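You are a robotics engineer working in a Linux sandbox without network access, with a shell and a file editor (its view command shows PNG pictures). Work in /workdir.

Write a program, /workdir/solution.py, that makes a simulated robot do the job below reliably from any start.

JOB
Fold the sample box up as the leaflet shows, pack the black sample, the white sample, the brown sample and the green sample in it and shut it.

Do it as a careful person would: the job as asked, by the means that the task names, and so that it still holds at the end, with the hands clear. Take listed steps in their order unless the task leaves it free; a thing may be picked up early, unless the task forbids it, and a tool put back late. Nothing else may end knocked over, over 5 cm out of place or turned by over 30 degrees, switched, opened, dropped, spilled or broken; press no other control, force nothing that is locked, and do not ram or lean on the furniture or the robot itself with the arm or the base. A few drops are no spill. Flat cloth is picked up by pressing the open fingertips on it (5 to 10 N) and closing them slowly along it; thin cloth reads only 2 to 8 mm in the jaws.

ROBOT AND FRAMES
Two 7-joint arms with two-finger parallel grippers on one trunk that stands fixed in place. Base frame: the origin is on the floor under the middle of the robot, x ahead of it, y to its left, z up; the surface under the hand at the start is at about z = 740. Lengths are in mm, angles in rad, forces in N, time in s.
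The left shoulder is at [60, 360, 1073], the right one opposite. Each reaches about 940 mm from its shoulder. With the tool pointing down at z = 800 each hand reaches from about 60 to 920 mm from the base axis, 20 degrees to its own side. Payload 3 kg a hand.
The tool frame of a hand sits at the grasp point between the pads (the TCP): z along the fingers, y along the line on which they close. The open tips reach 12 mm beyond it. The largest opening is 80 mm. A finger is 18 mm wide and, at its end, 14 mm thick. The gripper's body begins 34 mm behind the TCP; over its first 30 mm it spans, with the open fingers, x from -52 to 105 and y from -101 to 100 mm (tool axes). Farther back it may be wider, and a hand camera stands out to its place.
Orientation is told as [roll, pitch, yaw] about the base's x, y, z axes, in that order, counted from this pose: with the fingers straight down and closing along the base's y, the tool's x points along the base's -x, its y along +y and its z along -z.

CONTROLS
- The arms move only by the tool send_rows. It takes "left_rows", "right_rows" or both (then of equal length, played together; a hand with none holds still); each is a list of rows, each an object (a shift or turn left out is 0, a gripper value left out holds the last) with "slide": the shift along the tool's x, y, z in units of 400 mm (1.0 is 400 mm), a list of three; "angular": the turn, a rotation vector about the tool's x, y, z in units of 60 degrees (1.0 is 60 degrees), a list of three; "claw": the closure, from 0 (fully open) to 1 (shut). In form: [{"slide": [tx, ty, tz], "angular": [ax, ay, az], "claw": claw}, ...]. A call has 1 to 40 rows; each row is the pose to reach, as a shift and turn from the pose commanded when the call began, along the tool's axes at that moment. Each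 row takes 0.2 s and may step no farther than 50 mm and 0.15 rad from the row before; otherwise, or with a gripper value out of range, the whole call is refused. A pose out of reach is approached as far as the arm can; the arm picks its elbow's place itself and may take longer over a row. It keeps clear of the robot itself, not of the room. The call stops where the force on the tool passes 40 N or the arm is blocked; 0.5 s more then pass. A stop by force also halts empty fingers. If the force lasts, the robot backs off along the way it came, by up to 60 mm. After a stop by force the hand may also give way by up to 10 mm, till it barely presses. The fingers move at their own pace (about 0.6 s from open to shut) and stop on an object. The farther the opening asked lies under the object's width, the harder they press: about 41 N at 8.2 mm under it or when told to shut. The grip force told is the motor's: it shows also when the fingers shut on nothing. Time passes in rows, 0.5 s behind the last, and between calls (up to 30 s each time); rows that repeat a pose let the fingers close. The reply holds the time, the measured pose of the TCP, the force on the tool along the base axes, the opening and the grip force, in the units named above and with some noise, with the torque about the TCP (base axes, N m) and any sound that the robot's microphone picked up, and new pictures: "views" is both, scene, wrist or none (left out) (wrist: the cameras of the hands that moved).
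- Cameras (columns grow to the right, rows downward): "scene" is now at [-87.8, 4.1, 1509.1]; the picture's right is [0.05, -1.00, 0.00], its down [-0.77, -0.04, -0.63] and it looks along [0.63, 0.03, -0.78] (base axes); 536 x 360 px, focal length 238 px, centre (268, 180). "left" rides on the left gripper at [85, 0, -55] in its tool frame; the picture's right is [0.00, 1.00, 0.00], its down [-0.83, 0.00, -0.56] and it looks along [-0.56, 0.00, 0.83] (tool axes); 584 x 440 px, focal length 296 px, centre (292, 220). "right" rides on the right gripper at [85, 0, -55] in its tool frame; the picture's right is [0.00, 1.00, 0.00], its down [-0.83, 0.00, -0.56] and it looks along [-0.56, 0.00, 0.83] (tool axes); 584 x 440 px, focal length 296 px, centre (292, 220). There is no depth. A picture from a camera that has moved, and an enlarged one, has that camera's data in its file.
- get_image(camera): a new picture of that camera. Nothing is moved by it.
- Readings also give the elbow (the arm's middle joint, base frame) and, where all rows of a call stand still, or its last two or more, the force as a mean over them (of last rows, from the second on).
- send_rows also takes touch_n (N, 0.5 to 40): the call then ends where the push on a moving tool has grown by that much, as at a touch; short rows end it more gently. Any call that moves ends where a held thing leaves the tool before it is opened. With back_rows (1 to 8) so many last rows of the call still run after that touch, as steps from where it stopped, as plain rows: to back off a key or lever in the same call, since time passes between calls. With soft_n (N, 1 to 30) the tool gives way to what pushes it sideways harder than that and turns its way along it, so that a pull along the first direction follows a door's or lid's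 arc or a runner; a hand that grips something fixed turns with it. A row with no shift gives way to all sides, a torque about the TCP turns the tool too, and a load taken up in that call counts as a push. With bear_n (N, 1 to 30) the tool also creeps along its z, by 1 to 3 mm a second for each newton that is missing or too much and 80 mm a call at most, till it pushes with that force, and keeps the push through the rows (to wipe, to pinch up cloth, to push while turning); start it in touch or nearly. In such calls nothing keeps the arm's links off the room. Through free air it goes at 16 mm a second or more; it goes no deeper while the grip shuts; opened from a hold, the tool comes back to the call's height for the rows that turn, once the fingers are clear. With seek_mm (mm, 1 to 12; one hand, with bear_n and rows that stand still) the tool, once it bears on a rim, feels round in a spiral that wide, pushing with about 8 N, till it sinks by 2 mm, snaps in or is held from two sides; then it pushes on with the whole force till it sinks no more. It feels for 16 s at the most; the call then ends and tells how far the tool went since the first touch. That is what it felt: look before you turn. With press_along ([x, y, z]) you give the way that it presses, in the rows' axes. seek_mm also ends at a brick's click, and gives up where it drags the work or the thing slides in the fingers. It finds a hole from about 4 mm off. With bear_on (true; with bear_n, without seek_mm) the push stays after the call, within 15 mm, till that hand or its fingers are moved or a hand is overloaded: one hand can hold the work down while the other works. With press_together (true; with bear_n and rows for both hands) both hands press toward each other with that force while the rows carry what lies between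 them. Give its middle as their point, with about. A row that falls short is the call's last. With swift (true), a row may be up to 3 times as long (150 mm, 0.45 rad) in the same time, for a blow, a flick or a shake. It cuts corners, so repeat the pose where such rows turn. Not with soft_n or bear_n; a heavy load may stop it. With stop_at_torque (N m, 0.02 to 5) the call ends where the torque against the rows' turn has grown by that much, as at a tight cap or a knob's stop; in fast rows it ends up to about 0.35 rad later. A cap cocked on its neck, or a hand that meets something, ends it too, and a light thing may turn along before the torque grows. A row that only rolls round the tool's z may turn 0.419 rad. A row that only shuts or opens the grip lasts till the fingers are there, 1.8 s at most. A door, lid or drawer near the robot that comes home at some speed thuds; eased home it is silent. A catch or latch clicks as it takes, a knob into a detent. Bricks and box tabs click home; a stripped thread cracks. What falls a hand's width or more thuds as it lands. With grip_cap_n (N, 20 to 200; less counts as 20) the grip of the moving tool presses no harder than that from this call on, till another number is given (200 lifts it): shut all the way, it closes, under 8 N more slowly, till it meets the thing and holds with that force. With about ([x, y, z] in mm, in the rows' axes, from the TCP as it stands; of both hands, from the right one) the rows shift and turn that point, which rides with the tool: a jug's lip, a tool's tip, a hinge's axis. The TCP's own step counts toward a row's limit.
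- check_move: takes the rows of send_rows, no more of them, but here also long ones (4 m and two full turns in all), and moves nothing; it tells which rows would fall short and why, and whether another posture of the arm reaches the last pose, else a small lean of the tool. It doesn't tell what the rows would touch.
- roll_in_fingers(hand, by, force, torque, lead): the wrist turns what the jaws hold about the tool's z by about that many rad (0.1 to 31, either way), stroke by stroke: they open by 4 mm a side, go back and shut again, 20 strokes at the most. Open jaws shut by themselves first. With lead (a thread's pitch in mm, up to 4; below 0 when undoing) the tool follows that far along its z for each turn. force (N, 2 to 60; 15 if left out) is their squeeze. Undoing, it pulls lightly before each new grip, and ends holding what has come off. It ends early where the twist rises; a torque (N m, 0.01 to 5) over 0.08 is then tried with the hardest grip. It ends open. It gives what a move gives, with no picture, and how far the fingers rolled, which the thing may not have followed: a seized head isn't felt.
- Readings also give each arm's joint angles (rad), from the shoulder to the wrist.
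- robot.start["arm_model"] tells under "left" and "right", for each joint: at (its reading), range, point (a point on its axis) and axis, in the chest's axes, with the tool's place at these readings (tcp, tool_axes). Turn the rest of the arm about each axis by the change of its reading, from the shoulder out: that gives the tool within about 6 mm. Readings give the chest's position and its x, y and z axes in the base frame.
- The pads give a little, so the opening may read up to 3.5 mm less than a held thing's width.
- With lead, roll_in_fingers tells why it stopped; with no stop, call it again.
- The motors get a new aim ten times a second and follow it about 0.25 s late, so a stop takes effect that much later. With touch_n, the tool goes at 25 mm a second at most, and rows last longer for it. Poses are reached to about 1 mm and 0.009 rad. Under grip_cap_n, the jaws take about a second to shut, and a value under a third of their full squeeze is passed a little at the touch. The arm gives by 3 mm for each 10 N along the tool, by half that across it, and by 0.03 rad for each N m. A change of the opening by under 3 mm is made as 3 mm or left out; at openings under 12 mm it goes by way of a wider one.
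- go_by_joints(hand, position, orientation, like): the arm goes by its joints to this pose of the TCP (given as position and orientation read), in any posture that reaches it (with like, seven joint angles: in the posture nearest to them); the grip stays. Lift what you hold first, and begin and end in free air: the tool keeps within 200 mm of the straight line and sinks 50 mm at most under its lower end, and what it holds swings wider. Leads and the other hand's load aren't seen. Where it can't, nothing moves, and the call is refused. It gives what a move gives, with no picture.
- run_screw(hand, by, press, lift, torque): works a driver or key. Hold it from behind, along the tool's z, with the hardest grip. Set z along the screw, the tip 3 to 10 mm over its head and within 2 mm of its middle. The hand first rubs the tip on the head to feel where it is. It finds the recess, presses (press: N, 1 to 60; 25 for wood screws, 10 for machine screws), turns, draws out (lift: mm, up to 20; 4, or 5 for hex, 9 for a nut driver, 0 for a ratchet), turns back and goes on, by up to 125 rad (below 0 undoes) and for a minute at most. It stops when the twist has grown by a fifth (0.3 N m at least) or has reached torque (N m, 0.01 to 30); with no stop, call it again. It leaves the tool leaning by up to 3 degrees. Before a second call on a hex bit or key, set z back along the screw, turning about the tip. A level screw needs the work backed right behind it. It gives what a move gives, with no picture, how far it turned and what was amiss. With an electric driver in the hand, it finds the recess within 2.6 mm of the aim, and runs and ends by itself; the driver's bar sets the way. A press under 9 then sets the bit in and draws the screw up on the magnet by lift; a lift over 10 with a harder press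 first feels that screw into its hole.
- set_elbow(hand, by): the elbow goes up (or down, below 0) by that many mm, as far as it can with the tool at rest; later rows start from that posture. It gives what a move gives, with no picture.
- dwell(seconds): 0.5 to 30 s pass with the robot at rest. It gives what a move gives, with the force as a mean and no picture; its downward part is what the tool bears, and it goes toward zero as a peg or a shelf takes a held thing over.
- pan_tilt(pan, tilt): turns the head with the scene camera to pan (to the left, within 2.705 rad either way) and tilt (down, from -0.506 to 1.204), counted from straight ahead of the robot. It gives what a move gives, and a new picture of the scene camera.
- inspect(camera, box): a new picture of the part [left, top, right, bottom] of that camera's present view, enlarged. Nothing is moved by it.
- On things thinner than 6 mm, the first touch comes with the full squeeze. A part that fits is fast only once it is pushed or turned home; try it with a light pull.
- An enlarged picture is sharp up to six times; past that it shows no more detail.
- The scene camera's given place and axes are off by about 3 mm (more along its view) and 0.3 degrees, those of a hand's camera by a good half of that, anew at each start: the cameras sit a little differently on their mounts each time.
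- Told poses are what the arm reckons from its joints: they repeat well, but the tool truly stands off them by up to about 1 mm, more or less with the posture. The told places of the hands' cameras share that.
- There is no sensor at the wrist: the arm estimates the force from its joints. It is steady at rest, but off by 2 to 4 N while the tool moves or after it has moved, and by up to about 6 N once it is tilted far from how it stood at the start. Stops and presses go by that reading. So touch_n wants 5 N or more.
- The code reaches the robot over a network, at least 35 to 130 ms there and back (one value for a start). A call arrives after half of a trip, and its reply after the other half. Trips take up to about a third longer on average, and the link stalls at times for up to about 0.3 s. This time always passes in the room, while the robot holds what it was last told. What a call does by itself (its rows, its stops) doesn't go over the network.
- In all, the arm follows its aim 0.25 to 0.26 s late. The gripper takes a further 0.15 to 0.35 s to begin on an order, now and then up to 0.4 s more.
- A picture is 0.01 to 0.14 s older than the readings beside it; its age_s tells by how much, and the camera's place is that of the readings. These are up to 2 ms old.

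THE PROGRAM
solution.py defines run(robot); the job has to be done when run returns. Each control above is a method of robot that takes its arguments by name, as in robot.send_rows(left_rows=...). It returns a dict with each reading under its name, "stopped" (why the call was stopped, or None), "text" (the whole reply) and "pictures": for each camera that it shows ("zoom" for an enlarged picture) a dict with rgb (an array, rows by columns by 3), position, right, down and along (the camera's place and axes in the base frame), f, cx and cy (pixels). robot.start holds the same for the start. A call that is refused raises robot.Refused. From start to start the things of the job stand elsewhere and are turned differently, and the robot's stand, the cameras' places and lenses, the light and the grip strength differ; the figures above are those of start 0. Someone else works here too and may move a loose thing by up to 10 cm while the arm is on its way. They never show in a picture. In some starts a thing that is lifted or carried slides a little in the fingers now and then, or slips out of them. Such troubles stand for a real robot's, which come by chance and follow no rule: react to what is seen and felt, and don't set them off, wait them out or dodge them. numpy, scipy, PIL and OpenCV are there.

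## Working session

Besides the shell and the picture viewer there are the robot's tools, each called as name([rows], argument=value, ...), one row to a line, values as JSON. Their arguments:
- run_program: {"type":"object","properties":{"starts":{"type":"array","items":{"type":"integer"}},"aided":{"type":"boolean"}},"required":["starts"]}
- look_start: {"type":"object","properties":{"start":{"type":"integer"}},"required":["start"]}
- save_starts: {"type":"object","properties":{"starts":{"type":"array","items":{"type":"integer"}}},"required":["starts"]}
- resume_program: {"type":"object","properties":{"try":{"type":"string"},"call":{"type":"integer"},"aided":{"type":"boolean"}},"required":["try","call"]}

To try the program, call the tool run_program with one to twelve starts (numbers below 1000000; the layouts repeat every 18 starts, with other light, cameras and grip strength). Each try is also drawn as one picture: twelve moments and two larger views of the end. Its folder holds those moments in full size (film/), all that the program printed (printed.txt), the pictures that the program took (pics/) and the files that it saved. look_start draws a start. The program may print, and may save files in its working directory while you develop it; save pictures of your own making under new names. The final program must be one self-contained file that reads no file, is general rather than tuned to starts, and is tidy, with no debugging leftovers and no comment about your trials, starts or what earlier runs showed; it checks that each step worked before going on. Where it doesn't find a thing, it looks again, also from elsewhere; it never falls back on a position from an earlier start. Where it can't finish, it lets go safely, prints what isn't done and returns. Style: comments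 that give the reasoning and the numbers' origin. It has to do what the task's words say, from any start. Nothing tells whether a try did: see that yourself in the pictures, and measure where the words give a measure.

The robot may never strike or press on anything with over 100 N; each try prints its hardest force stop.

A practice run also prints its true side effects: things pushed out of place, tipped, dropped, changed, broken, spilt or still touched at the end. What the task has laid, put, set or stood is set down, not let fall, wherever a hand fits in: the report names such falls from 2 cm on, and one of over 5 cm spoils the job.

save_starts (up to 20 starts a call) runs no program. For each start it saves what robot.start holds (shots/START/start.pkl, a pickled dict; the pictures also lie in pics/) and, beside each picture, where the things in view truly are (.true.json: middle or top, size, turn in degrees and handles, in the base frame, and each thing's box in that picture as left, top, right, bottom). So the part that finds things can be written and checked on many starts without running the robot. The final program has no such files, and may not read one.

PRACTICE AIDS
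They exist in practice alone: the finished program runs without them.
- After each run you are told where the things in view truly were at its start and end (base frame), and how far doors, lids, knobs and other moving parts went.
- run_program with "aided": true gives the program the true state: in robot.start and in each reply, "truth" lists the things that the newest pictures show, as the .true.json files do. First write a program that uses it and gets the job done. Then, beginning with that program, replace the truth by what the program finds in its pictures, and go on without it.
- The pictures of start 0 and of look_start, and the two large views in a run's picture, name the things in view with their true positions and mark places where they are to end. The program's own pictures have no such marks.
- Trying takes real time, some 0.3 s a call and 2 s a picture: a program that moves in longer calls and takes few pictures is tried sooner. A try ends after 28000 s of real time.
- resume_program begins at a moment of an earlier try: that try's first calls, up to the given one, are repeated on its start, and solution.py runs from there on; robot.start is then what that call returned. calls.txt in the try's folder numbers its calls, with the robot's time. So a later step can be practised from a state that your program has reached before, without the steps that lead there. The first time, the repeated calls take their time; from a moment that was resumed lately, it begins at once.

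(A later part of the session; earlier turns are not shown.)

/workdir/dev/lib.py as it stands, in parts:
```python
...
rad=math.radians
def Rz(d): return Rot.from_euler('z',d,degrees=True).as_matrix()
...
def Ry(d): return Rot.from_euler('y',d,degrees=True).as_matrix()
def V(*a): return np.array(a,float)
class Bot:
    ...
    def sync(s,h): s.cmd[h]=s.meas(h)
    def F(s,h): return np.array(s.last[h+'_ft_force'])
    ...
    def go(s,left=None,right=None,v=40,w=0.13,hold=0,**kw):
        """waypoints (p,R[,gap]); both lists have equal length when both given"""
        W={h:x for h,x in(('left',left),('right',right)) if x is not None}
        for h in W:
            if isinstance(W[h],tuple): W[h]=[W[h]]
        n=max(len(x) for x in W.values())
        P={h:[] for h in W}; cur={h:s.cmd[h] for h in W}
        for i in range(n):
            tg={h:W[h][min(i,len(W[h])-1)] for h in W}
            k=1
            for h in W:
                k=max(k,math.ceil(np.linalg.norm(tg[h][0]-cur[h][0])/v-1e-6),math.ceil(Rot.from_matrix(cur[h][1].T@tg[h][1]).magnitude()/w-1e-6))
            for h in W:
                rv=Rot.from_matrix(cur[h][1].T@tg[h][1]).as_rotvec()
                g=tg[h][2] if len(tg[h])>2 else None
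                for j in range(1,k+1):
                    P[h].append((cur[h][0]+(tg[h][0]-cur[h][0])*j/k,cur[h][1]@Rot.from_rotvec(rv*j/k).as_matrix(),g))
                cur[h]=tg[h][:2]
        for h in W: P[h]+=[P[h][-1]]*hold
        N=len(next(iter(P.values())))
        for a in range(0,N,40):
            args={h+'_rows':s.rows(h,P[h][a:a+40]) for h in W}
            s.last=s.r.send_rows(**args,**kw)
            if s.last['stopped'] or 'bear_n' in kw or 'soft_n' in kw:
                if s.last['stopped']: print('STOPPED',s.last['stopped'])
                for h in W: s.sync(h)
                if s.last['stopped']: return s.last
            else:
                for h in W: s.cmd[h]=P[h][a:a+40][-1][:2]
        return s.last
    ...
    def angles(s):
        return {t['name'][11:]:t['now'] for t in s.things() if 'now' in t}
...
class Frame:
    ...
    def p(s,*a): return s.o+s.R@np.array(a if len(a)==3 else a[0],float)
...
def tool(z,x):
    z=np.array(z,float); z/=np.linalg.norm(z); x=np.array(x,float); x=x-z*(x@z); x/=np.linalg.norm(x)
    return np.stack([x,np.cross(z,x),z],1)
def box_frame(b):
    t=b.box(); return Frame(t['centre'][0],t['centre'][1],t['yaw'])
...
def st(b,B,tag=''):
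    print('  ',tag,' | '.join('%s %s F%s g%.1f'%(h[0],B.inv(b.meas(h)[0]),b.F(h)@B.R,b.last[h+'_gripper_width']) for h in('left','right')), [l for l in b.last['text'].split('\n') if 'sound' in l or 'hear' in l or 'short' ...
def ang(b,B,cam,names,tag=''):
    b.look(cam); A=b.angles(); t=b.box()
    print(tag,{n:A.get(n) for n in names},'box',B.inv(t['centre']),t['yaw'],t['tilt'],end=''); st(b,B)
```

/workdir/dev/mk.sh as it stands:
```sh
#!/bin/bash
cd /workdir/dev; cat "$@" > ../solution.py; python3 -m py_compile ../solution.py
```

run_program(starts=[13], aided=true)

```text
start 13: the program ran to its end; ended at 18 s after 21 calls; force stops 0; side effects: sample box is still touched; picture: runs/007_start13/film.png
truly, at the start (base frame, mm): sample box middle [498.0, 56.0, 741.0], turned -88.0 degrees; sample middle [594.0, -215.0, 762.0], turned 83.0 degrees; sample box inside top [500.0, 56.0, 743.0], turned -88.0 degrees; sample middle [517.0, -201.0, 762.0], turned 76.0 degrees; sample middle [441.0, -187.0, 762.0], turned 78.0 degrees; sample middle [364.0, -173.0, 762.0], turned 85.0 degrees; sample box left back ear middle [595.0, 183.0, 741.0], turned to 0.0 degrees (shut 90.0, open 0.0); sample box left lid wing middle [697.0, 178.0, 741.0], turned to 0.0 degrees (shut 90.0, open 0.0); sample box back wall middle [601.0, 61.0, 741.0], turned to -0.0 degrees (shut 90.0, open 0.0); sample box left side middle [493.0, 179.0, 741.0], turned to 0.0 degrees (shut 90.0, open 0.0); sample box lid middle [699.0, 65.0, 741.0], turned to 0.0 degrees (shut 90.0, open 0.0); sample box lid flap middle [793.0, 69.0, 741.0], turned to 0.0 degrees (shut 90.0, open 0.0); box leaflet middle [757.0, 466.0, 873.0], turned -100.0 degrees; sample box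 left front ear middle [387.0, 174.0, 741.0], turned to -0.0 degrees (shut 90.0, open 0.0); sample box right lid wing middle [707.0, -48.0, 741.0], turned to 0.0 degrees (shut 90.0, open 0.0); sample box right back ear middle [606.0, -62.0, 741.0], turned to 0.0 degrees (shut 90.0, open 0.0)
truly, at the end (base frame, mm): sample box middle [498.0, 56.0, 741.0], turned -87.0 degrees; sample middle [594.0, -215.0, 762.0], turned 83.0 degrees; sample box inside top [500.0, 56.0, 743.0], turned -87.0 degrees; sample middle [517.0, -201.0, 762.0], turned 76.0 degrees; sample middle [441.0, -187.0, 762.0], turned 78.0 degrees; sample middle [364.0, -173.0, 762.0], turned 85.0 degrees; sample box right side middle [504.0, -67.0, 741.0], turned to -0.0 degrees (shut 90.0, open 0.0); sample board middle [479.0, -194.0, 746.0], turned 80.0 degrees; sample box left side middle [493.0, 179.0, 742.0], turned to 0.0 degrees (shut 90.0, open 0.0); sample box front wall middle [395.0, 52.0, 742.0], turned to 0.0 degrees (shut 90.0, open 0.0); sample box back wall middle [602.0, 61.0, 741.0], turned to 0.0 degrees (shut 90.0, open 0.0); sample box right back ear middle [606.0, -62.0, 742.0], turned to 0.0 degrees (shut 90.0, open 0.0); sample box right front ear middle [399.0, -71.0, 742.0], turned to 0.0 degrees (shut 90.0, open 0.0); sample box wall top middle [370.0, 51.0, 742.0], turned to -0.0 degrees (shut 90.0, open 0.0); sample box left front ear middle [388.0, 175.0, 742.0], turned to 0.0 degrees (shut 90.0, open 0.0); sample box inner wall middle [346.0, 50.0, 742.0], turned to -0.0 degrees (shut 90.0, open 0.0)
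truly, parts that move: sample box left back ear turns from 90 (shut) to 0 (open) degrees: 0 at the start, 0 to 0 on the way, 0 at the end; sample box left lid wing turns from 90 (shut) to 0 (open) degrees: 0 at the start, 0 to 0 on the way, 0 at the end; sample box back wall turns from 90 (shut) to 0 (open) degrees: -0 at the start, -0 to -0 on the way, 0 at the end; sample box left side turns from 90 (shut) to 0 (open) degrees: 0 at the start, 0 to 0 on the way, 0 at the end; sample box lid turns from 90 (shut) to 0 (open) degrees: 0 at the start, 0 to 0 on the way, 0 at the end; sample box lid flap turns from 90 (shut) to 0 (open) degrees: 0 at the start, 0 to 0 on the way, 0 at the end; sample box left front ear turns from 90 (shut) to 0 (open) degrees: -0 at the start, -0 to -0 on the way, 0 at the end; sample box right lid wing turns from 90 (shut) to 0 (open) degrees: 0 at the start, 0 to 0 on the way, 0 at the end
    l [-19.2  -0.3  15.2] F[-1.2 -2.8 17.1] g0.0 | r [165.8  -0.2  12.3] F[-1.   0.2 -0.6] g0.0 []
    l [-19.2  -0.3  15.1] F[-1.1 -2.9 17.5] g0.0 | r [158.1  -0.3  12.1] F[ 4.4  1.4 -1.5] g0.0 []
2 {'right side': 0.9} box [ 0.5 -0.   1. ] -88.0 0    l [-19.2  -0.3  15.1] F[-1.1 -2.9 17.4] g0.0 | r [158.   -0.1  12.9] F[ 4.2  2.8 -2.9] g0.0 []
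4 {'right side': 1.8} box [ 0.5 -0.   1. ] -88.0 0    l [-19.2  -0.3  15.1] F[-1.1 -3.  17.5] g0.0 | r [158.    0.   13.6] F[ 4.1  3.  -3.7] g0.0 []
7 {'right side': 4.5} box [ 0.5 -0.   1. ] -88.0 0    l [-19.2  -0.3  15.1] F[-1.1 -2.8 17.3] g0.0 | r [157.9  -0.4  15.7] F[ 3.2  2.6 -4.1] g0.0 []
12 {'right side': 8.4} box [ 0.5 -0.   1. ] -88.0 0    l [-19.2  -0.3  15.1] F[-1.3 -3.  17.4] g0.0 | r [157.4  -0.2  18.5] F[ 4.1  2.5 -4.5] g0.0 []
20 {'right side': 12.6} box [ 0.5 -0.   1. ] -87.0 0    l [-19.5   0.1  15.2] F[-1.6 -2.7 17.2] g0.0 | r [156.3  -0.1  23.9] F[ 5.6  2.5 -4.8] g0.0 []
30 {'right side': -0.0} box [ 0.5 -0.   1. ] -87.0 0    l [-19.5   0.1  15.2] F[-1.1 -2.2 16.3] g0.0 | r [151.6   0.1  32.9] F[ 0.6  0.4 -1.5] g0.0 []
45 {'right side': -0.0} box [ 0.5 -0.   1. ] -87.0 0    l [-19.5   0.2  15.2] F[-1.2 -2.4 17. ] g0.0 | r [145.3  -0.2  41. ] F[ 0.9  0.2 -2.1] g0.0 []
60 {'right side': -0.0} box [ 0.5 -0.   1. ] -87.0 0    l [-19.5   0.2  15.2] F[-1.1 -2.2 16.9] g0.0 | r [136.    0.2  47.4] F[ 0.8  1.4 -2.6] g0.0 []
rel {'right side': -0.0} box [ 0.5 -0.   1. ] -87.0 0    l [-19.5   0.2  15.2] F[-1.7 -2.4 17.4] g0.0 | r [165.8   0.1  50.5] F[-0.6  1.3 -1.4] g0.0 []
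```

```bash
cd /workdir/dev; cat > e3.py <<'E'
def run(robot):
    b=Bot(robot); B=box_frame(b); B=Frame(498,56.5,-87.5)
    RL=B.R@tool((0,0,-1),(-1,0,0)); RR=B.R@tool((0,0,-1),(0,-1,0))
    b.go(left=[(B.p(-50,0,120),RL,0),(B.p(-50,0,22),RL,0)],right=[(B.p(166,0,120),RR,0),(B.p(166,0,20),RR,0)])
    b.go(left=(B.p(-50,0,7),RL),right=(B.p(166,0,11),RR),v=4); st(b,B)
    def arc(a,r):
        return (B.p(101.3+r*np.cos(rad(a))+14,0,12+max(r*np.sin(rad(a)),-2)-0.5),RR)
    b.go(right=arc(0,38.5),v=2); st(b,B)
    for a in (12,20,30,45,60):
        b.go(right=arc(a,38.5+a/20),v=2); ang(b,B,'left',['right side'],a)
    b.go(right=[(B.p(166,0,50),RR)],v=10); ang(b,B,'left',['right side'],'rel')
    for u in (130,117,108,100):
        b.go(right=[(B.p(166,0,22),RR),(B.p(u,0,40 if u>105 else 34),RR)],v=5); ang(b,B,'left',['right side'],u)
        b.go(right=[(B.p(166,0,30),RR)],v=10); ang(b,B,'left',['right side'],'rel')
    robot.dwell(seconds=20); ang(b,B,'left',['right side'],'20s')
E
./mk.sh lib.py e3.py
```

```text
(no output)
```

run_program(starts=[13], aided=true)

```text
start 13: the program ran to its end; ended at 59 s after 33 calls; force stops 0; side effects: sample box is still touched; picture: runs/008_start13/film.png
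truly, at the start (base frame, mm): sample box middle [498.0, 56.0, 741.0], turned -88.0 degrees; sample middle [594.0, -215.0, 762.0], turned 83.0 degrees; sample box inside top [500.0, 56.0, 743.0], turned -88.0 degrees; sample middle [517.0, -201.0, 762.0], turned 76.0 degrees; sample middle [441.0, -187.0, 762.0], turned 78.0 degrees; sample middle [364.0, -173.0, 762.0], turned 85.0 degrees; sample box left back ear middle [595.0, 183.0, 741.0], turned to 0.0 degrees (shut 90.0, open 0.0); sample box left lid wing middle [697.0, 178.0, 741.0], turned to 0.0 degrees (shut 90.0, open 0.0); sample box back wall middle [601.0, 61.0, 741.0], turned to -0.0 degrees (shut 90.0, open 0.0); sample box left side middle [493.0, 179.0, 741.0], turned to 0.0 degrees (shut 90.0, open 0.0); sample box lid middle [699.0, 65.0, 741.0], turned to 0.0 degrees (shut 90.0, open 0.0); sample box lid flap middle [793.0, 69.0, 741.0], turned to 0.0 degrees (shut 90.0, open 0.0); box leaflet middle [757.0, 466.0, 873.0], turned -100.0 degrees; sample box left front ear middle [387.0, 174.0, 741.0], turned to -0.0 degrees (shut 90.0, open 0.0); sample box right lid wing middle [707.0, -48.0, 741.0], turned to 0.0 degrees (shut 90.0, open 0.0); sample box right back ear middle [606.0, -62.0, 741.0], turned to 0.0 degrees (shut 90.0, open 0.0)
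truly, at the end (base frame, mm): sample box middle [499.0, 56.0, 741.0], turned -88.0 degrees; sample middle [594.0, -215.0, 762.0], turned 83.0 degrees; sample box inside top [501.0, 56.0, 743.0], turned -88.0 degrees; sample middle [517.0, -201.0, 762.0], turned 76.0 degrees; sample middle [441.0, -187.0, 762.0], turned 78.0 degrees; sample middle [364.0, -173.0, 762.0], turned 85.0 degrees; sample box right side middle [504.0, -56.0, 761.0], turned to 62.3 degrees (shut 90.0, open 0.0); sample box left side middle [494.0, 179.0, 742.0], turned to 0.0 degrees (shut 90.0, open 0.0); sample board middle [479.0, -194.0, 746.0], turned 80.0 degrees; sample box back wall middle [602.0, 60.0, 741.0], turned to 0.0 degrees (shut 90.0, open 0.0); sample box front wall middle [396.0, 51.0, 742.0], turned to 0.0 degrees (shut 90.0, open 0.0); sample box right back ear middle [606.0, -52.0, 760.0], turned to 0.0 degrees (shut 90.0, open 0.0); sample box right front ear middle [398.0, -60.0, 761.0], turned to -0.0 degrees (shut 90.0, open 0.0); sample box left front ear middle [389.0, 174.0, 742.0], turned to -0.0 degrees (shut 90.0, open 0.0); sample box wall top middle [371.0, 50.0, 742.0], turned to -0.0 degrees (shut 90.0, open 0.0); sample box inner wall middle [347.0, 49.0, 742.0], turned to -0.0 degrees (shut 90.0, open 0.0)
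truly, parts that move: sample box left back ear turns from 90 (shut) to 0 (open) degrees: 0 at the start, 0 to 0 on the way, 0 at the end; sample box left lid wing turns from 90 (shut) to 0 (open) degrees: 0 at the start, 0 to 0 on the way, 0 at the end; sample box back wall turns from 90 (shut) to 0 (open) degrees: -0 at the start, -0 to -0 on the way, 0 at the end; sample box left side turns from 90 (shut) to 0 (open) degrees: 0 at the start, 0 to 0 on the way, 0 at the end; sample box lid turns from 90 (shut) to 0 (open) degrees: 0 at the start, 0 to 0 on the way, 0 at the end; sample box lid flap turns from 90 (shut) to 0 (open) degrees: 0 at the start, 0 to 0 on the way, 0 at the end; sample box left front ear turns from 90 (shut) to 0 (open) degrees: -0 at the start, -0 to -0 on the way, -0 at the end; sample box right lid wing turns from 90 (shut) to 0 (open) degrees: 0 at the start, 0 to 0 on the way, 0 at the end
    l [-50.1   0.2  15.1] F[-4.1 -5.  23. ] g0.0 | r [165.8  -0.3  12.3] F[-0.4  0.9  1.2] g0.0 []
    l [-50.1   0.3  15.1] F[-4.1 -4.8 22.8] g0.0 | r [157.8  -0.5  12.1] F[10.4 -1.3  3.5] g0.0 []
12 {'right side': 8.0} box [ 0.5 -0.   1. ] -88.0 0    l [-50.1   0.3  15.1] F[-4.4 -4.9 23. ] g0.0 | r [157.   -0.4  18. ] F[ 7.6  2.5 -1.6] g0.0 []
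20 {'right side': 14.7} box [ 0.5 -0.   1. ] -88.0 0    l [-50.1   0.3  15.1] F[-4.4 -4.9 22.8] g0.0 | r [156.5  -0.   23.1] F[ 8.5  2.3 -3.5] g0.0 []
30 {'right side': 24.1} box [ 0.5 -0.   1. ] -88.0 0    l [-50.2   0.4  15.1] F[-4.5 -4.8 22.9] g0.0 | r [154.1  -0.3  29.6] F[10.9  2.6 -2.4] g0.0 []
45 {'right side': 40.6} box [ 0.5 -0.   1. ] -88.0 0    l [-50.2   0.4  15.1] F[-4.6 -4.4 22.7] g0.0 | r [147.7  -0.2  40.2] F[ 9.5  1.5 -0.5] g0.0 []
60 {'right side': 56.0} box [ 0.5 -0.   1. ] -88.0 0    l [-50.3   0.5  15.1] F[-4.6 -4.3 22.9] g0.0 | r [139.4  -0.1  48.1] F[ 9.4 -0.1  2.2] g0.0 []
rel {'right side': 24.5} box [ 0.5 -0.   1. ] -88.0 0    l [-50.2   0.5  15.1] F[-4.6 -4.1 22.8] g0.0 | r [165.8  -0.   50.8] F[-0.8  1.7 -2.7] g0.0 []
130 {'right side': 67.4} box [ 0.5 -0.   1. ] -88.0 0    l [-50.3   0.7  15.1] F[-4.8 -3.4 22.4] g0.0 | r [132.    1.2  43.5] F[7.3 1.1 5.8] g0.0 []
rel {'right side': 31.7} box [ 0.5 -0.   1. ] -88.0 0    l [-50.3   0.7  15.1] F[-4.5 -3.9 23.2] g0.0 | r [166.2   0.4  30.7] F[ 0.3  1.9 -0.1] g0.0 []
117 {'right side': 87.2} box [0.5 1.  1. ] -88.0 0    l [-50.5   0.7  15.2] F[-4.4 -3.6 22.9] g0.0 | r [118.5   1.   41. ] F[6.9 3.  0.9] g0.0 []
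rel {'right side': 42.1} box [0.5 1.  1. ] -88.0 0    l [-50.5   0.7  15.2] F[-4.3 -3.6 22.9] g0.0 | r [166.2   0.2  30.7] F[-0.4  0.2 -0.9] g0.0 []
108 {'right side': 101.7} box [0.5 1.  1. ] -88.0 0    l [-50.4   0.8  15.2] F[-4.3 -3.5 22.7] g0.0 | r [110.9   0.6  38.7] F[ 8.8  1.2 -2.2] g0.0 []
rel {'right side': 49.6} box [0.5 1.  1. ] -88.0 0    l [-50.4   0.8  15.2] F[-4.2 -3.3 22.8] g0.0 | r [165.6  -0.5  31. ] F[-0.7  1.  -1.1] g0.0 []
100 {'right side': 124.5} box [0.5 1.  1. ] -88.0 0    l [-50.4   0.9  15.2] F[-4.5 -3.7 22.8] g0.0 | r [103.3   0.2  33.3] F[11.   2.2 -1.8] g0.0 []
rel {'right side': 62.3} box [0.5 1.  1. ] -88.0 0    l [-50.4   0.9  15.2] F[-5.1 -3.  23. ] g0.0 | r [166.4   0.   30.3] F[-1.   0.4 -1.1] g0.0 []
20s {'right side': 62.3} box [0.5 1.  1. ] -88.0 0    l [-50.4   0.9  15.2] F[-5.1 -3.  23. ] g0.0 | r [166.4   0.   30.3] F[-1.   0.4 -1.1] g0.0 []
```

```bash
cd /workdir/dev; cat > e4.py <<'E'
def run(robot):
    b=Bot(robot); B=Frame(498,56.5,-87.5)
    RL=B.R@tool((0,0,-1),(-1,0,0)); RR=B.R@tool((0,0,-1),(0,-1,0)); RX=B.R@tool((0,0,-1),(1,0,0))
    b.go(left=[(B.p(-50,0,120),RL,0),(B.p(-50,0,22),RL,0)],right=[(B.p(166,0,120),RR,0),(B.p(166,0,20),RR,0)])
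    b.go(left=(B.p(-50,0,7),RL),right=(B.p(166,0,11),RR),v=4)
    def arc(a,r):
        return (B.p(101.3+r*np.cos(rad(a))+14,0,12+max(r*np.sin(rad(a)),-2)-0.5),RR)
    b.go(right=[arc(a,38.5+a/20) for a in range(0,61,6)],v=5)
    S=['right side']
    b.go(right=[(B.p(166,0,50),RR),(B.p(170,0,70),RR),(B.p(170,0,70),RX),(B.p(170,0,22),RX)],v=20); ang(b,B,'left',S,'rel')
    b.go(right=[(B.p(140,0,22),RX),(B.p(112,0,40),RX)],v=5); ang(b,B,'left',S,90)
    b.go(right=[(B.p(150,0,30),RX)],v=10); ang(b,B,'left',S,'rel')
    b.go(right=[(B.p(112,0,40),RX)],v=5); robot.dwell(seconds=30); ang(b,B,'left',S,'held 30')
    b.go(right=[(B.p(150,0,30),RX)],v=10); ang(b,B,'left',S,'rel')
    b.go(right=[(B.p(112,0,40),RX),(B.p(150,0,30),RX)]*3,v=10); ang(b,B,'left',S,'3 times')
    for path in ([(112,40),(95,40),(82,32)],[(112,40),(95,40),(82,32),(76,24)],[(112,40),(95,40),(82,32),(76,24),(74,19)],[(112,40),(95,40),(82,32),(76,24),(74,16)]):
        b.go(right=[(B.p(u,0,z),RX) for u,z in [(135,40)]+path],v=6); ang(b,B,'left',S,path[-1])
        b.go(right=[(B.p(u,0,z),RX) for u,z in [(90,45),(112,50),(135,50)]],v=10); ang(b,B,'left',S,'rel')
    # slide and turn
    b.go(right=[(B.p(135,0,100),RX),(B.p(250,0,200),RX)],left=[(B.p(-50,0,30),RL),(B.p(0,60,30),RL,80)],hold=3)
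    b.go(left=(B.p(0,60,12),RL),v=4); ang(b,B,'left',S,'press')
    b.go(left=(B.p(-40,60,12),RL),v=5); ang(b,B,'left',S,'slide -40')
    b.go(left=(B.p(-40,60,12),Rz(-20)@RL),w=0.04); ang(b,B,'left',S,'turn -20')
    b.go(left=(B.p(-40,60,100),RL))
E
./mk.sh lib.py e4.py
```

```text
(no output)
```

run_program(starts=[13], aided=true)

```text
start 13: the program ran to its end; ended at 90 s after 40 calls; force stops 1, the hardest at 43 N; side effects: none; picture: runs/009_start13/film.png
truly, at the start (base frame, mm): sample box middle [498.0, 56.0, 741.0], turned -88.0 degrees; sample middle [594.0, -215.0, 762.0], turned 83.0 degrees; sample box inside top [500.0, 56.0, 743.0], turned -88.0 degrees; sample middle [517.0, -201.0, 762.0], turned 76.0 degrees; sample middle [441.0, -187.0, 762.0], turned 78.0 degrees; sample middle [364.0, -173.0, 762.0], turned 85.0 degrees; sample box left back ear middle [595.0, 183.0, 741.0], turned to 0.0 degrees (shut 90.0, open 0.0); sample box left lid wing middle [697.0, 178.0, 741.0], turned to 0.0 degrees (shut 90.0, open 0.0); sample box back wall middle [601.0, 61.0, 741.0], turned to -0.0 degrees (shut 90.0, open 0.0); sample box left side middle [493.0, 179.0, 741.0], turned to 0.0 degrees (shut 90.0, open 0.0); sample box lid middle [699.0, 65.0, 741.0], turned to 0.0 degrees (shut 90.0, open 0.0); sample box lid flap middle [793.0, 69.0, 741.0], turned to 0.0 degrees (shut 90.0, open 0.0); box leaflet middle [757.0, 466.0, 873.0], turned -100.0 degrees; sample box left front ear middle [387.0, 174.0, 741.0], turned to -0.0 degrees (shut 90.0, open 0.0); sample box right lid wing middle [707.0, -48.0, 741.0], turned to 0.0 degrees (shut 90.0, open 0.0); sample box right back ear middle [606.0, -62.0,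 741.0], turned to 0.0 degrees (shut 90.0, open 0.0)
truly, at the end (base frame, mm): sample box middle [499.0, 66.0, 742.0], turned -88.0 degrees; sample middle [594.0, -215.0, 762.0], turned 83.0 degrees; sample box inside top [501.0, 66.0, 743.0], turned -88.0 degrees; sample middle [517.0, -201.0, 762.0], turned 76.0 degrees; sample middle [441.0, -187.0, 762.0], turned 78.0 degrees; sample middle [364.0, -173.0, 762.0], turned 85.0 degrees; sample box back wall middle [602.0, 70.0, 742.0], turned to -0.0 degrees (shut 90.0, open 0.0); sample box left back ear middle [597.0, 192.0, 742.0], turned to 0.0 degrees (shut 90.0, open 0.0); sample box left side middle [495.0, 189.0, 742.0], turned to 0.1 degrees (shut 90.0, open 0.0); sample box lid middle [700.0, 73.0, 741.0], turned to -0.0 degrees (shut 90.0, open 0.0); sample box right back ear middle [606.0, -51.0, 750.0], turned to 0.0 degrees (shut 90.0, open 0.0); sample box right side middle [504.0, -55.0, 750.0], turned to 24.3 degrees (shut 90.0, open 0.0); sample box left lid wing middle [699.0, 187.0, 742.0], turned to 0.0 degrees (shut 90.0, open 0.0); sample board middle [479.0, -194.0, 746.0], turned 80.0 degrees; sample box front wall middle [396.0, 62.0, 742.0], turned to 0.0 degrees (shut 90.0, open 0.0); sample box left front ear middle [389.0, 185.0, 742.0], turned to 0.0 degrees (shut 90.0, open 0.0)
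truly, parts that move: sample box left back ear turns from 90 (shut) to 0 (open) degrees: 0 at the start, 0 to 0 on the way, 0 at the end; sample box left lid wing turns from 90 (shut) to 0 (open) degrees: 0 at the start, 0 to 0 on the way, 0 at the end; sample box back wall turns from 90 (shut) to 0 (open) degrees: -0 at the start, -0 to -0 on the way, -0 at the end; sample box left side turns from 90 (shut) to 0 (open) degrees: 0 at the start, 0 to 0.1 on the way, 0.1 at the end; sample box lid turns from 90 (shut) to 0 (open) degrees: 0 at the start, 0 to 0 on the way, -0 at the end; sample box lid flap turns from 90 (shut) to 0 (open) degrees: 0 at the start, 0 to 0 on the way, 0 at the end; sample box left front ear turns from 90 (shut) to 0 (open) degrees: -0 at the start, -0 to -0 on the way, 0 at the end; sample box right lid wing turns from 90 (shut) to 0 (open) degrees: 0 at the start, 0 to 0 on the way, 0 at the end
gs are from after the stop); the commanded pose is now the measured one
90 {'right side': 24.9} box [-7.4  1.3  2. ] -88.0 0    l [-52.3   1.1  15.5] F[-0.9 -0.3  3.7] g10.1 | r [145.4   1.   24.8] F[-0.8  0.4 -0.1] g0.0 []
rel {'right side': 24.9} box [-7.4  1.3  2. ] -88.0 0    l [-52.1   1.2  15.5] F[-0.2  0.2  0.1] g0.0 | r [150.7   0.1  30.4] F[-0.8  1.2 -0.3] g0.0 []
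held 30 {'right side': 24.9} box [-9.4  1.4  2. ] -88.0 0    l [-51.9   1.3  15.5] F[0.3 0.2 0.5] g0.0 | r [112.7   0.2  40.4] F[ 1.5  0.8 -2.3] g0.0 []
rel {'right side': 24.9} box [-9.4  1.4  2. ] -88.0 0    l [-52.    1.3  15.5] F[-0.2  0.2  0.1] g0.0 | r [150.1   0.2  30.3] F[ 0.3 -0.2 -0.8] g0.0 []
3 times {'right side': 24.3} box [-9.4  1.4  2. ] -88.0 0    l [-52.    1.3  15.6] F[ 0.3  0.3 -0.1] g0.0 | r [150.6   0.1  30.6] F[-0.7 -1.   0.8] g0.0 []
(82, 32) {'right side': 24.3} box [-9.4  1.4  2. ] -88.0 0    l [-52.    1.3  15.6] F[ 0.3  0.3 -0.1] g0.0 | r [82.9  0.7 32.2] F[ 0.3 -0.4  0.2] g0.0 []
rel {'right side': 24.3} box [-9.4  1.4  2. ] -88.0 0    l [-52.    1.3  15.5] F[0.  0.4 0.1] g0.0 | r [135.6   0.7  50.6] F[-2.9  0.4 -1.1] g0.0 []
(76, 24) {'right side': 24.3} box [-9.4  1.4  2. ] -88.0 0    l [-52.    1.3  15.6] F[0.6 0.2 0.1] g0.0 | r [76.4  0.6 24. ] F[-0.5  2.   1.9] g0.0 []
rel {'right side': 24.3} box [-9.4  1.4  2. ] -88.0 0    l [-52.    1.3  15.5] F[0.3 0.2 0.3] g0.0 | r [135.    0.1  50.8] F[-1.5  1.3  1.2] g0.0 []
(74, 19) {'right side': 24.3} box [-9.4  1.4  2. ] -88.0 0    l [-52.    1.3  15.5] F[0.5 0.1 0. ] g0.0 | r [74.5  0.2 19.2] F[0.6 1.8 0.7] g0.0 []
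rel {'right side': 24.3} box [-9.4  1.4  2. ] -88.0 0    l [-52.    1.3  15.5] F[0.4 0.3 0.1] g0.0 | r [135.9   0.5  50.5] F[-0.7  1.8 -1.7] g0.0 []
(74, 16) {'right side': 24.3} box [-9.4  1.4  2. ] -88.0 0    l [-52.    1.3  15.5] F[0.6 0.2 0. ] g0.0 | r [74.3  0.5 15.8] F[-0.6  0.2  1.2] g0.0 []
rel {'right side': 24.3} box [-9.4  1.4  2. ] -88.0 0    l [-52.    1.3  15.5] F[0.7 0.1 0.5] g0.0 | r [135.6   0.3  49.9] F[-1.7 -0.   0.1] g0.0 []
press {'right side': 24.3} box [-9.4  1.4  2. ] -88.0 0    l [-1.4 61.5 20.7] F[0.1 0.2 2.3] g80.0 | r [250.2   0.2 200.8] F[-2.1  1.9 -1.3] g0.0 []
slide -40 {'right side': 24.3} box [-9.4  1.4  2. ] -88.0 0    l [-42.   61.2  20.4] F[1.8 0.2 1.1] g80.0 | r [250.2   0.2 200.7] F[-2.1  1.9 -1.4] g0.0 []
turn -20 {'right side': 24.3} box [-9.4  1.4  2. ] -88.0 0    l [-41.8  61.1  20.3] F[ 0.2 -0.6  0.6] g80.0 | r [250.2   0.2 200.7] F[-2.1  1.9 -1.3] g0.0 []
```

```bash
cd /workdir/dev; python3 - <<'E'
s=open('lib.py').read()
s=s.replace("""                for h in W: s.sync(h)
                if s.last['stopped']: return s.last""","""                for h in (('left','right') if s.last['stopped'] else W): s.sync(h)
                if s.last['stopped']:
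                    if 'touch_n' in kw: return s.last
                    raise RuntimeError(s.last['text'])""")
open('lib.py','w').write(s)
E
cat > e4.py <<'E'
def run(robot):
    b=Bot(robot); B=Frame(498,56.5,-87.5)
    RL=B.R@tool((0,0,-1),(-1,0,0)); RR=B.R@tool((0,0,-1),(0,-1,0)); RX=B.R@tool((0,0,-1),(1,0,0))
    S=['right side']
    b.go(left=[(B.p(0,60,120),RL,80),(B.p(0,60,25),RL,80)],right=(B.p(260,0,200),RX,0))
    b.go(left=(B.p(0,60,12),RL),v=4); ang(b,B,'left',S,'press')
    b.go(left=(B.p(-30,60,12),RL),v=5); ang(b,B,'left',S,'slide -30')
    b.go(left=(B.p(-30,60,12),Rz(-15)@RL),w=0.04); ang(b,B,'left',S,'turn -15')
    b.go(left=(B.p(-30,60,12),RL),w=0.04); b.go(left=(B.p(0,60,12),RL),v=5); ang(b,B,'left',S,'back')
    b.go(left=(B.p(0,60,40),RL))
    B=box_frame(b); print(B.o,B.yaw)
    b.go(left=[(B.p(-50,0,40),RL,0),(B.p(-50,0,22),RL,0)],right=[(B.p(162,0,120),RX,0),(B.p(162,0,20),RX,0)])
    b.go(left=(B.p(-50,0,7),RL),right=(B.p(162,0,11),RX),v=4)
    def arc(a,r):
        return (B.p(101.3+r*np.cos(rad(a))+9,0,12+max(r*np.sin(rad(a)),-2)-0.5),RX)
    b.go(right=arc(0,38.5),v=3); st(b,B)
    b.go(right=[arc(a,38.5+a/20) for a in range(0,71,7)],v=5); ang(b,B,'left',S,'x-side lift')
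    if b.angles()['right side']<30:
        def arc(a,r):
            return (B.p(101.3+r*np.cos(rad(a))+14,0,12+max(r*np.sin(rad(a)),-2)-0.5),RR)
        b.go(right=[(B.p(166,0,60),RX),(B.p(166,0,60),RR),(B.p(166,0,20),RR)])
        b.go(right=(B.p(166,0,11),RR),v=4)
        b.go(right=[arc(a,38.5+a/20) for a in range(0,71,7)],v=5); ang(b,B,'left',S,'y-side lift')
        b.go(right=[(B.p(131,0,42),RR),(B.p(128,0,40),RX)],v=5); ang(b,B,'left',S,'turned')
    b.go(right=[(B.p(126,0,40),RX),(B.p(112,0,40),RX)],v=5); ang(b,B,'left',S,90)
    b.go(right=[(B.p(150,0,30),RX)],v=10); ang(b,B,'left',S,'rel')
    b.go(right=[(B.p(135,0,36),RX),(B.p(112,0,40),RX)],v=5); robot.dwell(seconds=20); ang(b,B,'left',S,'held 20')
    b.go(right=[(B.p(150,0,30),RX)],v=10); ang(b,B,'left',S,'rel')
    for path in ([(112,40),(95,40),(82,32)],[(112,40),(95,40),(82,32),(76,24)],[(112,40),(95,40),(82,32),(76,24),(74,19)],[(112,40),(95,40),(82,32),(76,24),(74,16)]):
        b.go(right=[(B.p(u,0,z),RX) for u,z in [(135,36)]+path],v=6); ang(b,B,'left',S,path[-1])
        b.go(right=[(B.p(u,0,z),RX) for u,z in [(90,45),(112,45),(135,45)]],v=10); ang(b,B,'left',S,'rel')
E
./mk.sh lib.py e4.py
```

```text
(no output)
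```

run_program(starts=[13], aided=true)

```text
start 13: the program crashed; ended at 71 s after 36 calls; force stops 1, the hardest at 74 N; side effects: sample box is still touched; sample box right side is still touched; picture: runs/010_start13/film.png
truly, at the start (base frame, mm): sample box middle [498.0, 56.0, 741.0], turned -88.0 degrees; sample middle [594.0, -215.0, 762.0], turned 83.0 degrees; sample box inside top [500.0, 56.0, 743.0], turned -88.0 degrees; sample middle [517.0, -201.0, 762.0], turned 76.0 degrees; sample middle [441.0, -187.0, 762.0], turned 78.0 degrees; sample middle [364.0, -173.0, 762.0], turned 85.0 degrees; sample box left back ear middle [595.0, 183.0, 741.0], turned to 0.0 degrees (shut 90.0, open 0.0); sample box left lid wing middle [697.0, 178.0, 741.0], turned to 0.0 degrees (shut 90.0, open 0.0); sample box back wall middle [601.0, 61.0, 741.0], turned to -0.0 degrees (shut 90.0, open 0.0); sample box left side middle [493.0, 179.0, 741.0], turned to 0.0 degrees (shut 90.0, open 0.0); sample box lid middle [699.0, 65.0, 741.0], turned to 0.0 degrees (shut 90.0, open 0.0); sample box lid flap middle [793.0, 69.0, 741.0], turned to 0.0 degrees (shut 90.0, open 0.0); box leaflet middle [757.0, 466.0, 873.0], turned -100.0 degrees; sample box left front ear middle [387.0, 174.0, 741.0], turned to -0.0 degrees (shut 90.0, open 0.0); sample box right lid wing middle [707.0, -48.0, 741.0], turned to 0.0 degrees (shut 90.0, open 0.0); sample box right back ear middle [606.0, -62.0, 741.0], turned to 0.0 degrees (shut 90.0, open 0.0)
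truly, at the end (base frame, mm): sample box middle [501.0, 77.0, 742.0], turned -89.0 degrees; sample middle [594.0, -215.0, 762.0], turned 83.0 degrees; sample box inside top [503.0, 77.0, 743.0], turned -89.0 degrees; sample middle [517.0, -201.0, 762.0], turned 76.0 degrees; sample middle [441.0, -187.0, 762.0], turned 78.0 degrees; sample middle [364.0, -173.0, 762.0], turned 85.0 degrees; sample box right side middle [502.0, -17.0, 762.0], turned to 111.7 degrees (shut 90.0, open 0.0); sample box left side middle [499.0, 200.0, 742.0], turned to 0.1 degrees (shut 90.0, open 0.0); sample box right back ear middle [605.0, -16.0, 761.0], turned to 0.0 degrees (shut 90.0, open 0.0); sample box front wall middle [398.0, 75.0, 742.0], turned to 0.0 degrees (shut 90.0, open 0.0); sample box right front ear middle [397.0, -18.0, 761.0], turned to 0.0 degrees (shut 90.0, open 0.0); sample box back wall middle [604.0, 78.0, 742.0], turned to 0.0 degrees (shut 90.0, open 0.0); sample box wall top middle [373.0, 75.0, 742.0], turned to -0.0 degrees (shut 90.0, open 0.0); sample box left front ear middle [394.0, 198.0, 742.0], turned to 0.1 degrees (shut 90.0, open 0.0); sample box inner wall middle [348.0, 75.0, 742.0], turned to -0.0 degrees (shut 90.0, open 0.0); sample board middle [479.0, -194.0, 746.0], turned 80.0 degrees
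truly, parts that move: sample box left back ear turns from 90 (shut) to 0 (open) degrees: 0 at the start, 0 to 0.3 on the way, 0.3 at the end; sample box left lid wing turns from 90 (shut) to 0 (open) degrees: 0 at the start, 0 to 0 on the way, 0 at the end; sample box back wall turns from 90 (shut) to 0 (open) degrees: -0 at the start, -0 to -0 on the way, 0 at the end; sample box left side turns from 90 (shut) to 0 (open) degrees: 0 at the start, 0 to 0.1 on the way, 0.1 at the end; sample box lid turns from 90 (shut) to 0 (open) degrees: 0 at the start, 0 to 0 on the way, 0 at the end; sample box lid flap turns from 90 (shut) to 0 (open) degrees: 0 at the start, 0 to 0 on the way, 0 at the end; sample box left front ear turns from 90 (shut) to 0 (open) degrees: -0 at the start, -0 to 0.1 on the way, 0.1 at the end; sample box right lid wing turns from 90 (shut) to 0 (open) degrees: 0 at the start, 0 to 0 on the way, 0 at the end
  0.4  44.3] F[6.9 0.1 9.6] g0.0 []
rel {'right side': 43.1} box [0. 1. 1.] -88.0 0    l [-49.7   0.7  15.1] F[-2.7 -4.1 21.9] g0.0 | r [149.5  -0.   30.7] F[-1.6 -0.4  0.8] g0.0 []
held 20 {'right side': 88.5} box [0. 1. 1.] -88.0 0    l [-49.7   0.7  15.1] F[-2.  -3.7 21.1] g0.0 | r [113.3   0.6  41.7] F[4.5 1.4 1.6] g0.0 []
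rel {'right side': 51.0} box [0. 1. 1.] -88.0 0    l [-49.6   1.   15.1] F[-2.8 -3.5 22. ] g0.0 | r [149.7  -0.3  30.5] F[-0.5  1.9 -0.2] g0.0 []
(82, 32) {'right side': 140.3} box [0. 1. 1.] -88.0 0    l [-49.6   1.1  15.1] F[-2.1 -2.5 20.4] g0.0 | r [86.3  1.1 35.9] F[11.7 -0.5  9.7] g0.0 []
rel {'right side': 70.9} box [0. 1. 1.] -88.0 0    l [-49.6   1.1  15.1] F[-2.6 -2.5 20.5] g0.0 | r [135.   -0.1  46. ] F[-1.4  1.7  0.8] g0.0 []
STOPPED stopped in row 14 (left hand): the force on the tool passed its limit at 74 N (the readings are from after the stop); the commanded pose is now the measured one
Traceback (most recent call last):
  File "solution.py", line 131, in run
    b.go(right=[(B.p(u,0,z),RX) for u,z in [(135,36)]+path],v=6); ang(b,B,'left',S,path[-1])
    ~~~~^^^^^^^^^^^^^^^^^^^^^^^^^^^^^^^^^^^^^^^^^^^^^^^^^^^^^^^^
  File "solution.py", line 55, in go
    raise RuntimeError(s.last['text'])
RuntimeError: t: 71.1
left_position: [499.0, 107.8, 755.6]
left_orientation: [0.0, -0.002, -1.534]
left_ft_force: [0.3, -0.9, 0.4]
left_ft_torque: [0.08, 0.06, 0.08]
left_gripper_width: 10.1
left_finger_force: 0.1
left_joint angles: [0.234, 0.539, 0.23, 2.316, -0.377, 0.319, -0.742]
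left_elbow: [280.2, 287.9, 1303.0]
right_position: [502.7, -26.6, 775.6]
right_orientation: [-0.004, 0.007, 1.609]
right_ft_force: [1.8, -1.1, 3.9]
right_ft_torque: [0.0, 0.05, -0.03]
right_gripper_width: 0.0
right_finger_force: 24.9
right_joint angles: [0.443, 0.559, 0.182, 2.169, -0.248, 0.433, -0.787]
right_elbow: [266.9, -245.0, 1298.1]
right joints allow a turn about the tool's z of: [2.094, -3.316]
chest position: [-0.1, -0.2, 1073.0]
chest axes: [[1.0, 0.0, 0.0003], [0.0, 1.0, 0.0002], [-0.0003, -0.0002, 1.0]]
head pan, tilt: [0.047, 0.956]
stops so far: 1, the hardest at 74 N
stopped in row 14 (left hand): the force on the tool passed its limit at 74 N (the readings are from after the stop); the commanded pose is now the measured one
```

```bash
cd /workdir; head -8 $(ls -d runs/* | tail -1)/printed.txt
```

```text
press {'right side': 0.0} box [ 0.5 -0.   1. ] -88.0 0    l [ 1.  60.4 15.3] F[-1.9 -2.2 12. ] g80.0 | r [260.2  -0.6 200.3] F[ 0.5  2.2 -0.2] g0.0 []
slide -30 {'right side': 0.0} box [-21.5   0.9   1. ] -88.0 0    l [-27.   60.4  15.4] F[ 4.9 -0.8  9.9] g80.0 | r [260.2  -0.5 200.3] F[ 0.4  2.2 -0.2] g0.0 []
turn -15 {'right side': 0.0} box [-26.5   1.2   1. ] -89.0 0    l [-28.5  60.5  15.4] F[ 2.4 -1.2  8.7] g80.0 | r [260.2  -0.6 200.3] F[0.2 2.1 0.2] g0.0 []
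back {'right side': 0.0} box [-1.5  1.1  1. ] -88.0 0    l [-0.6 60.6 15.3] F[-6.2 -1.2 10.8] g80.0 | r [260.1  -0.4 200.3] F[-0.1  1.6  0.3] g0.0 []
[499.  58. 740.] -88.0
    l [-49.8   0.1  15.1] F[-3.1 -5.4 21.8] g0.0 | r [153.2  -0.5  12.3] F[12.9  0.   1.7] g0.0 []
x-side lift {'right side': 0.8} box [0. 0. 1.] -88.0 0    l [-49.8   0.3  15.1] F[-2.7 -4.7 21.4] g0.0 | r [125.1  -0.3  51.7] F[ 1.6  1.7 -1.7] g0.0 []
y-side lift {'right side': 67.0} box [0. 1. 1.] -88.0 0    l [-49.7   0.6  15.1] F[-3.  -4.3 21.6] g0.0 | r [132.2   0.2  50.9] F[ 4.9 -0.5  0.4] g0.0 []
```

View /workdir/runs/010_start13/film.png

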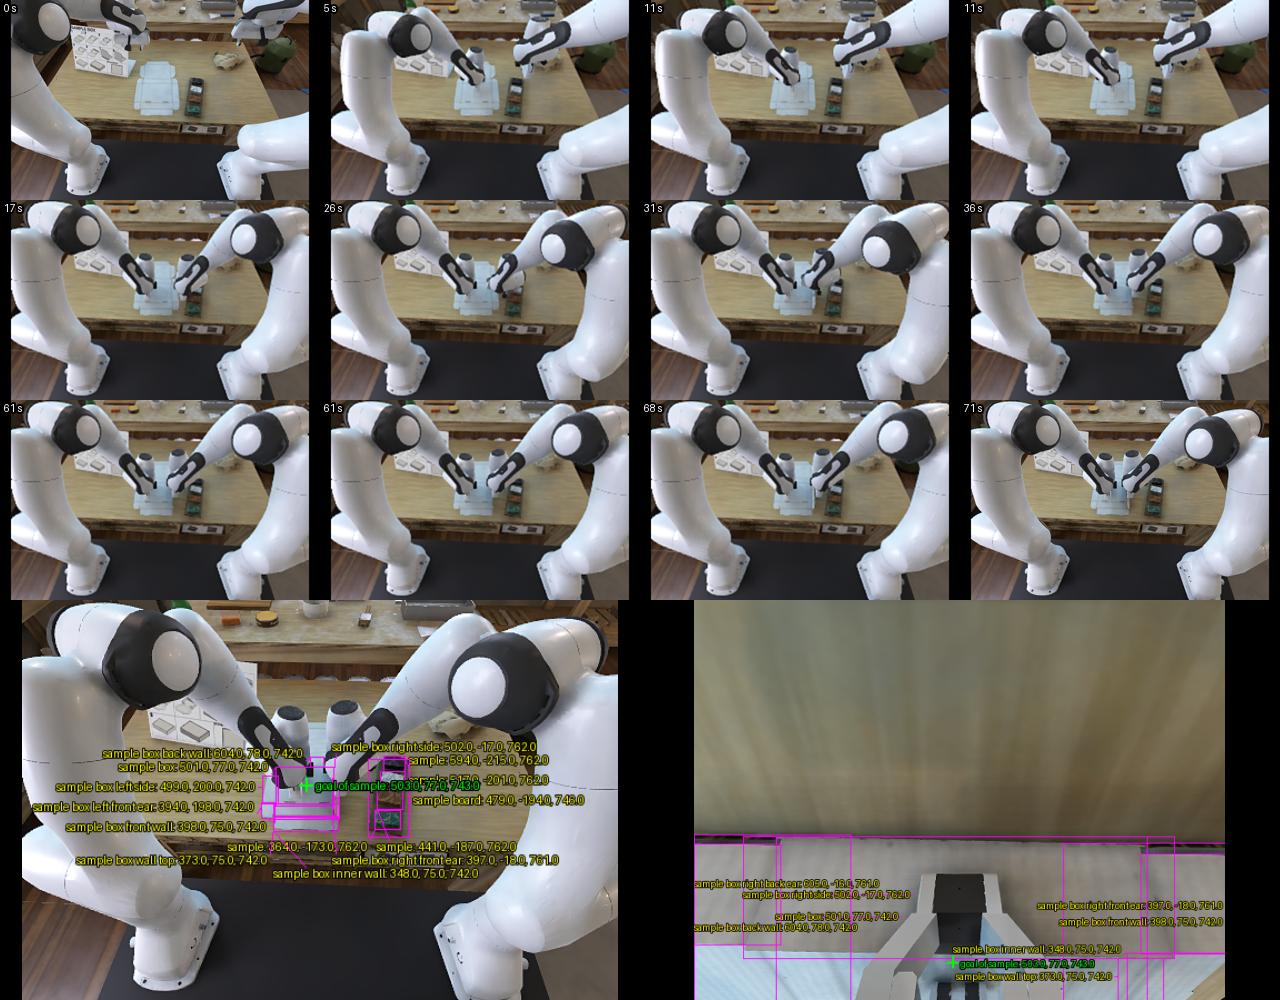

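```bash
cd /workdir/dev; grep -h STOPPED ../runs/009*/printed.txt; cat > e4.py <<'E'
def run(robot):
    b=Bot(robot); B=Frame(498,56.5,-87.7)
    RL=B.R@tool((0,0,-1),(-1,0,0)); RR=B.R@tool((0,0,-1),(0,-1,0)); RX=B.R@tool((0,0,-1),(1,0,0))
    S=['right side']
    b.go(left=[(B.p(-60,0,120),RL,0),(B.p(-60,0,22),RL,0)],right=[(B.p(166,0,120),RR,0),(B.p(166,0,20),RR,0)])
    b.go(left=(B.p(-60,0,7),RL),right=(B.p(166,0,11),RR),v=4)
    def arc(a,r):
        return (B.p(101.3+r*np.cos(rad(a))+14,0,12+max(r*np.sin(rad(a)),-2)-0.5),RR)
    b.go(right=[arc(a,38.5+a/20) for a in range(0,71,7)]+[(B.p(131,0,42),RR)],v=5)
    RL2=B.R@Ry(-12)@B.R.T@RL
    b.go(right=[(B.p(128,0,42),RX)],left=(B.p(-80,0,9),RL2),v=5); ang(b,B,'left',S,'turned')
    def face(a,r=32):
        t=rad(a); c=V(101.3+r*np.cos(t)+1.5*np.sin(t),0,1.5+r*np.sin(t)-1.5*np.cos(t))
        return (B.p(c+V(7.5,0,11)),RX)
    b.go(right=[face(a) for a in (90,100,110,120)],v=5); ang(b,B,'left',S,120)
    out=[face(100),face(90),(B.p(135,0,42),RX)]
    for T in (0,2,4,8,16):
        if T: b.go(right=[face(a) for a in (90,100,110,120)],v=10); robot.dwell(seconds=T)
        b.go(right=out,v=10); ang(b,B,'left',S,'rel after %d'%T)
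    b.go(right=[face(a) for a in (90,100,110,120)],v=10)
    for a in (128,135,141,147,153):
        b.go(right=face(a),v=3); ang(b,B,'left',S,a)
        if np.linalg.norm(b.F('right'))>20: break
    b.go(right=[face(120)]+out,v=10); ang(b,B,'left',S,'rel')
E
./mk.sh lib.py e4.py
```

```text
STOPPED stopped in row 8 (left hand): the force on the tool passed its limit at 43 N (the readings are from after the stop); the commanded pose is now the measured one
```

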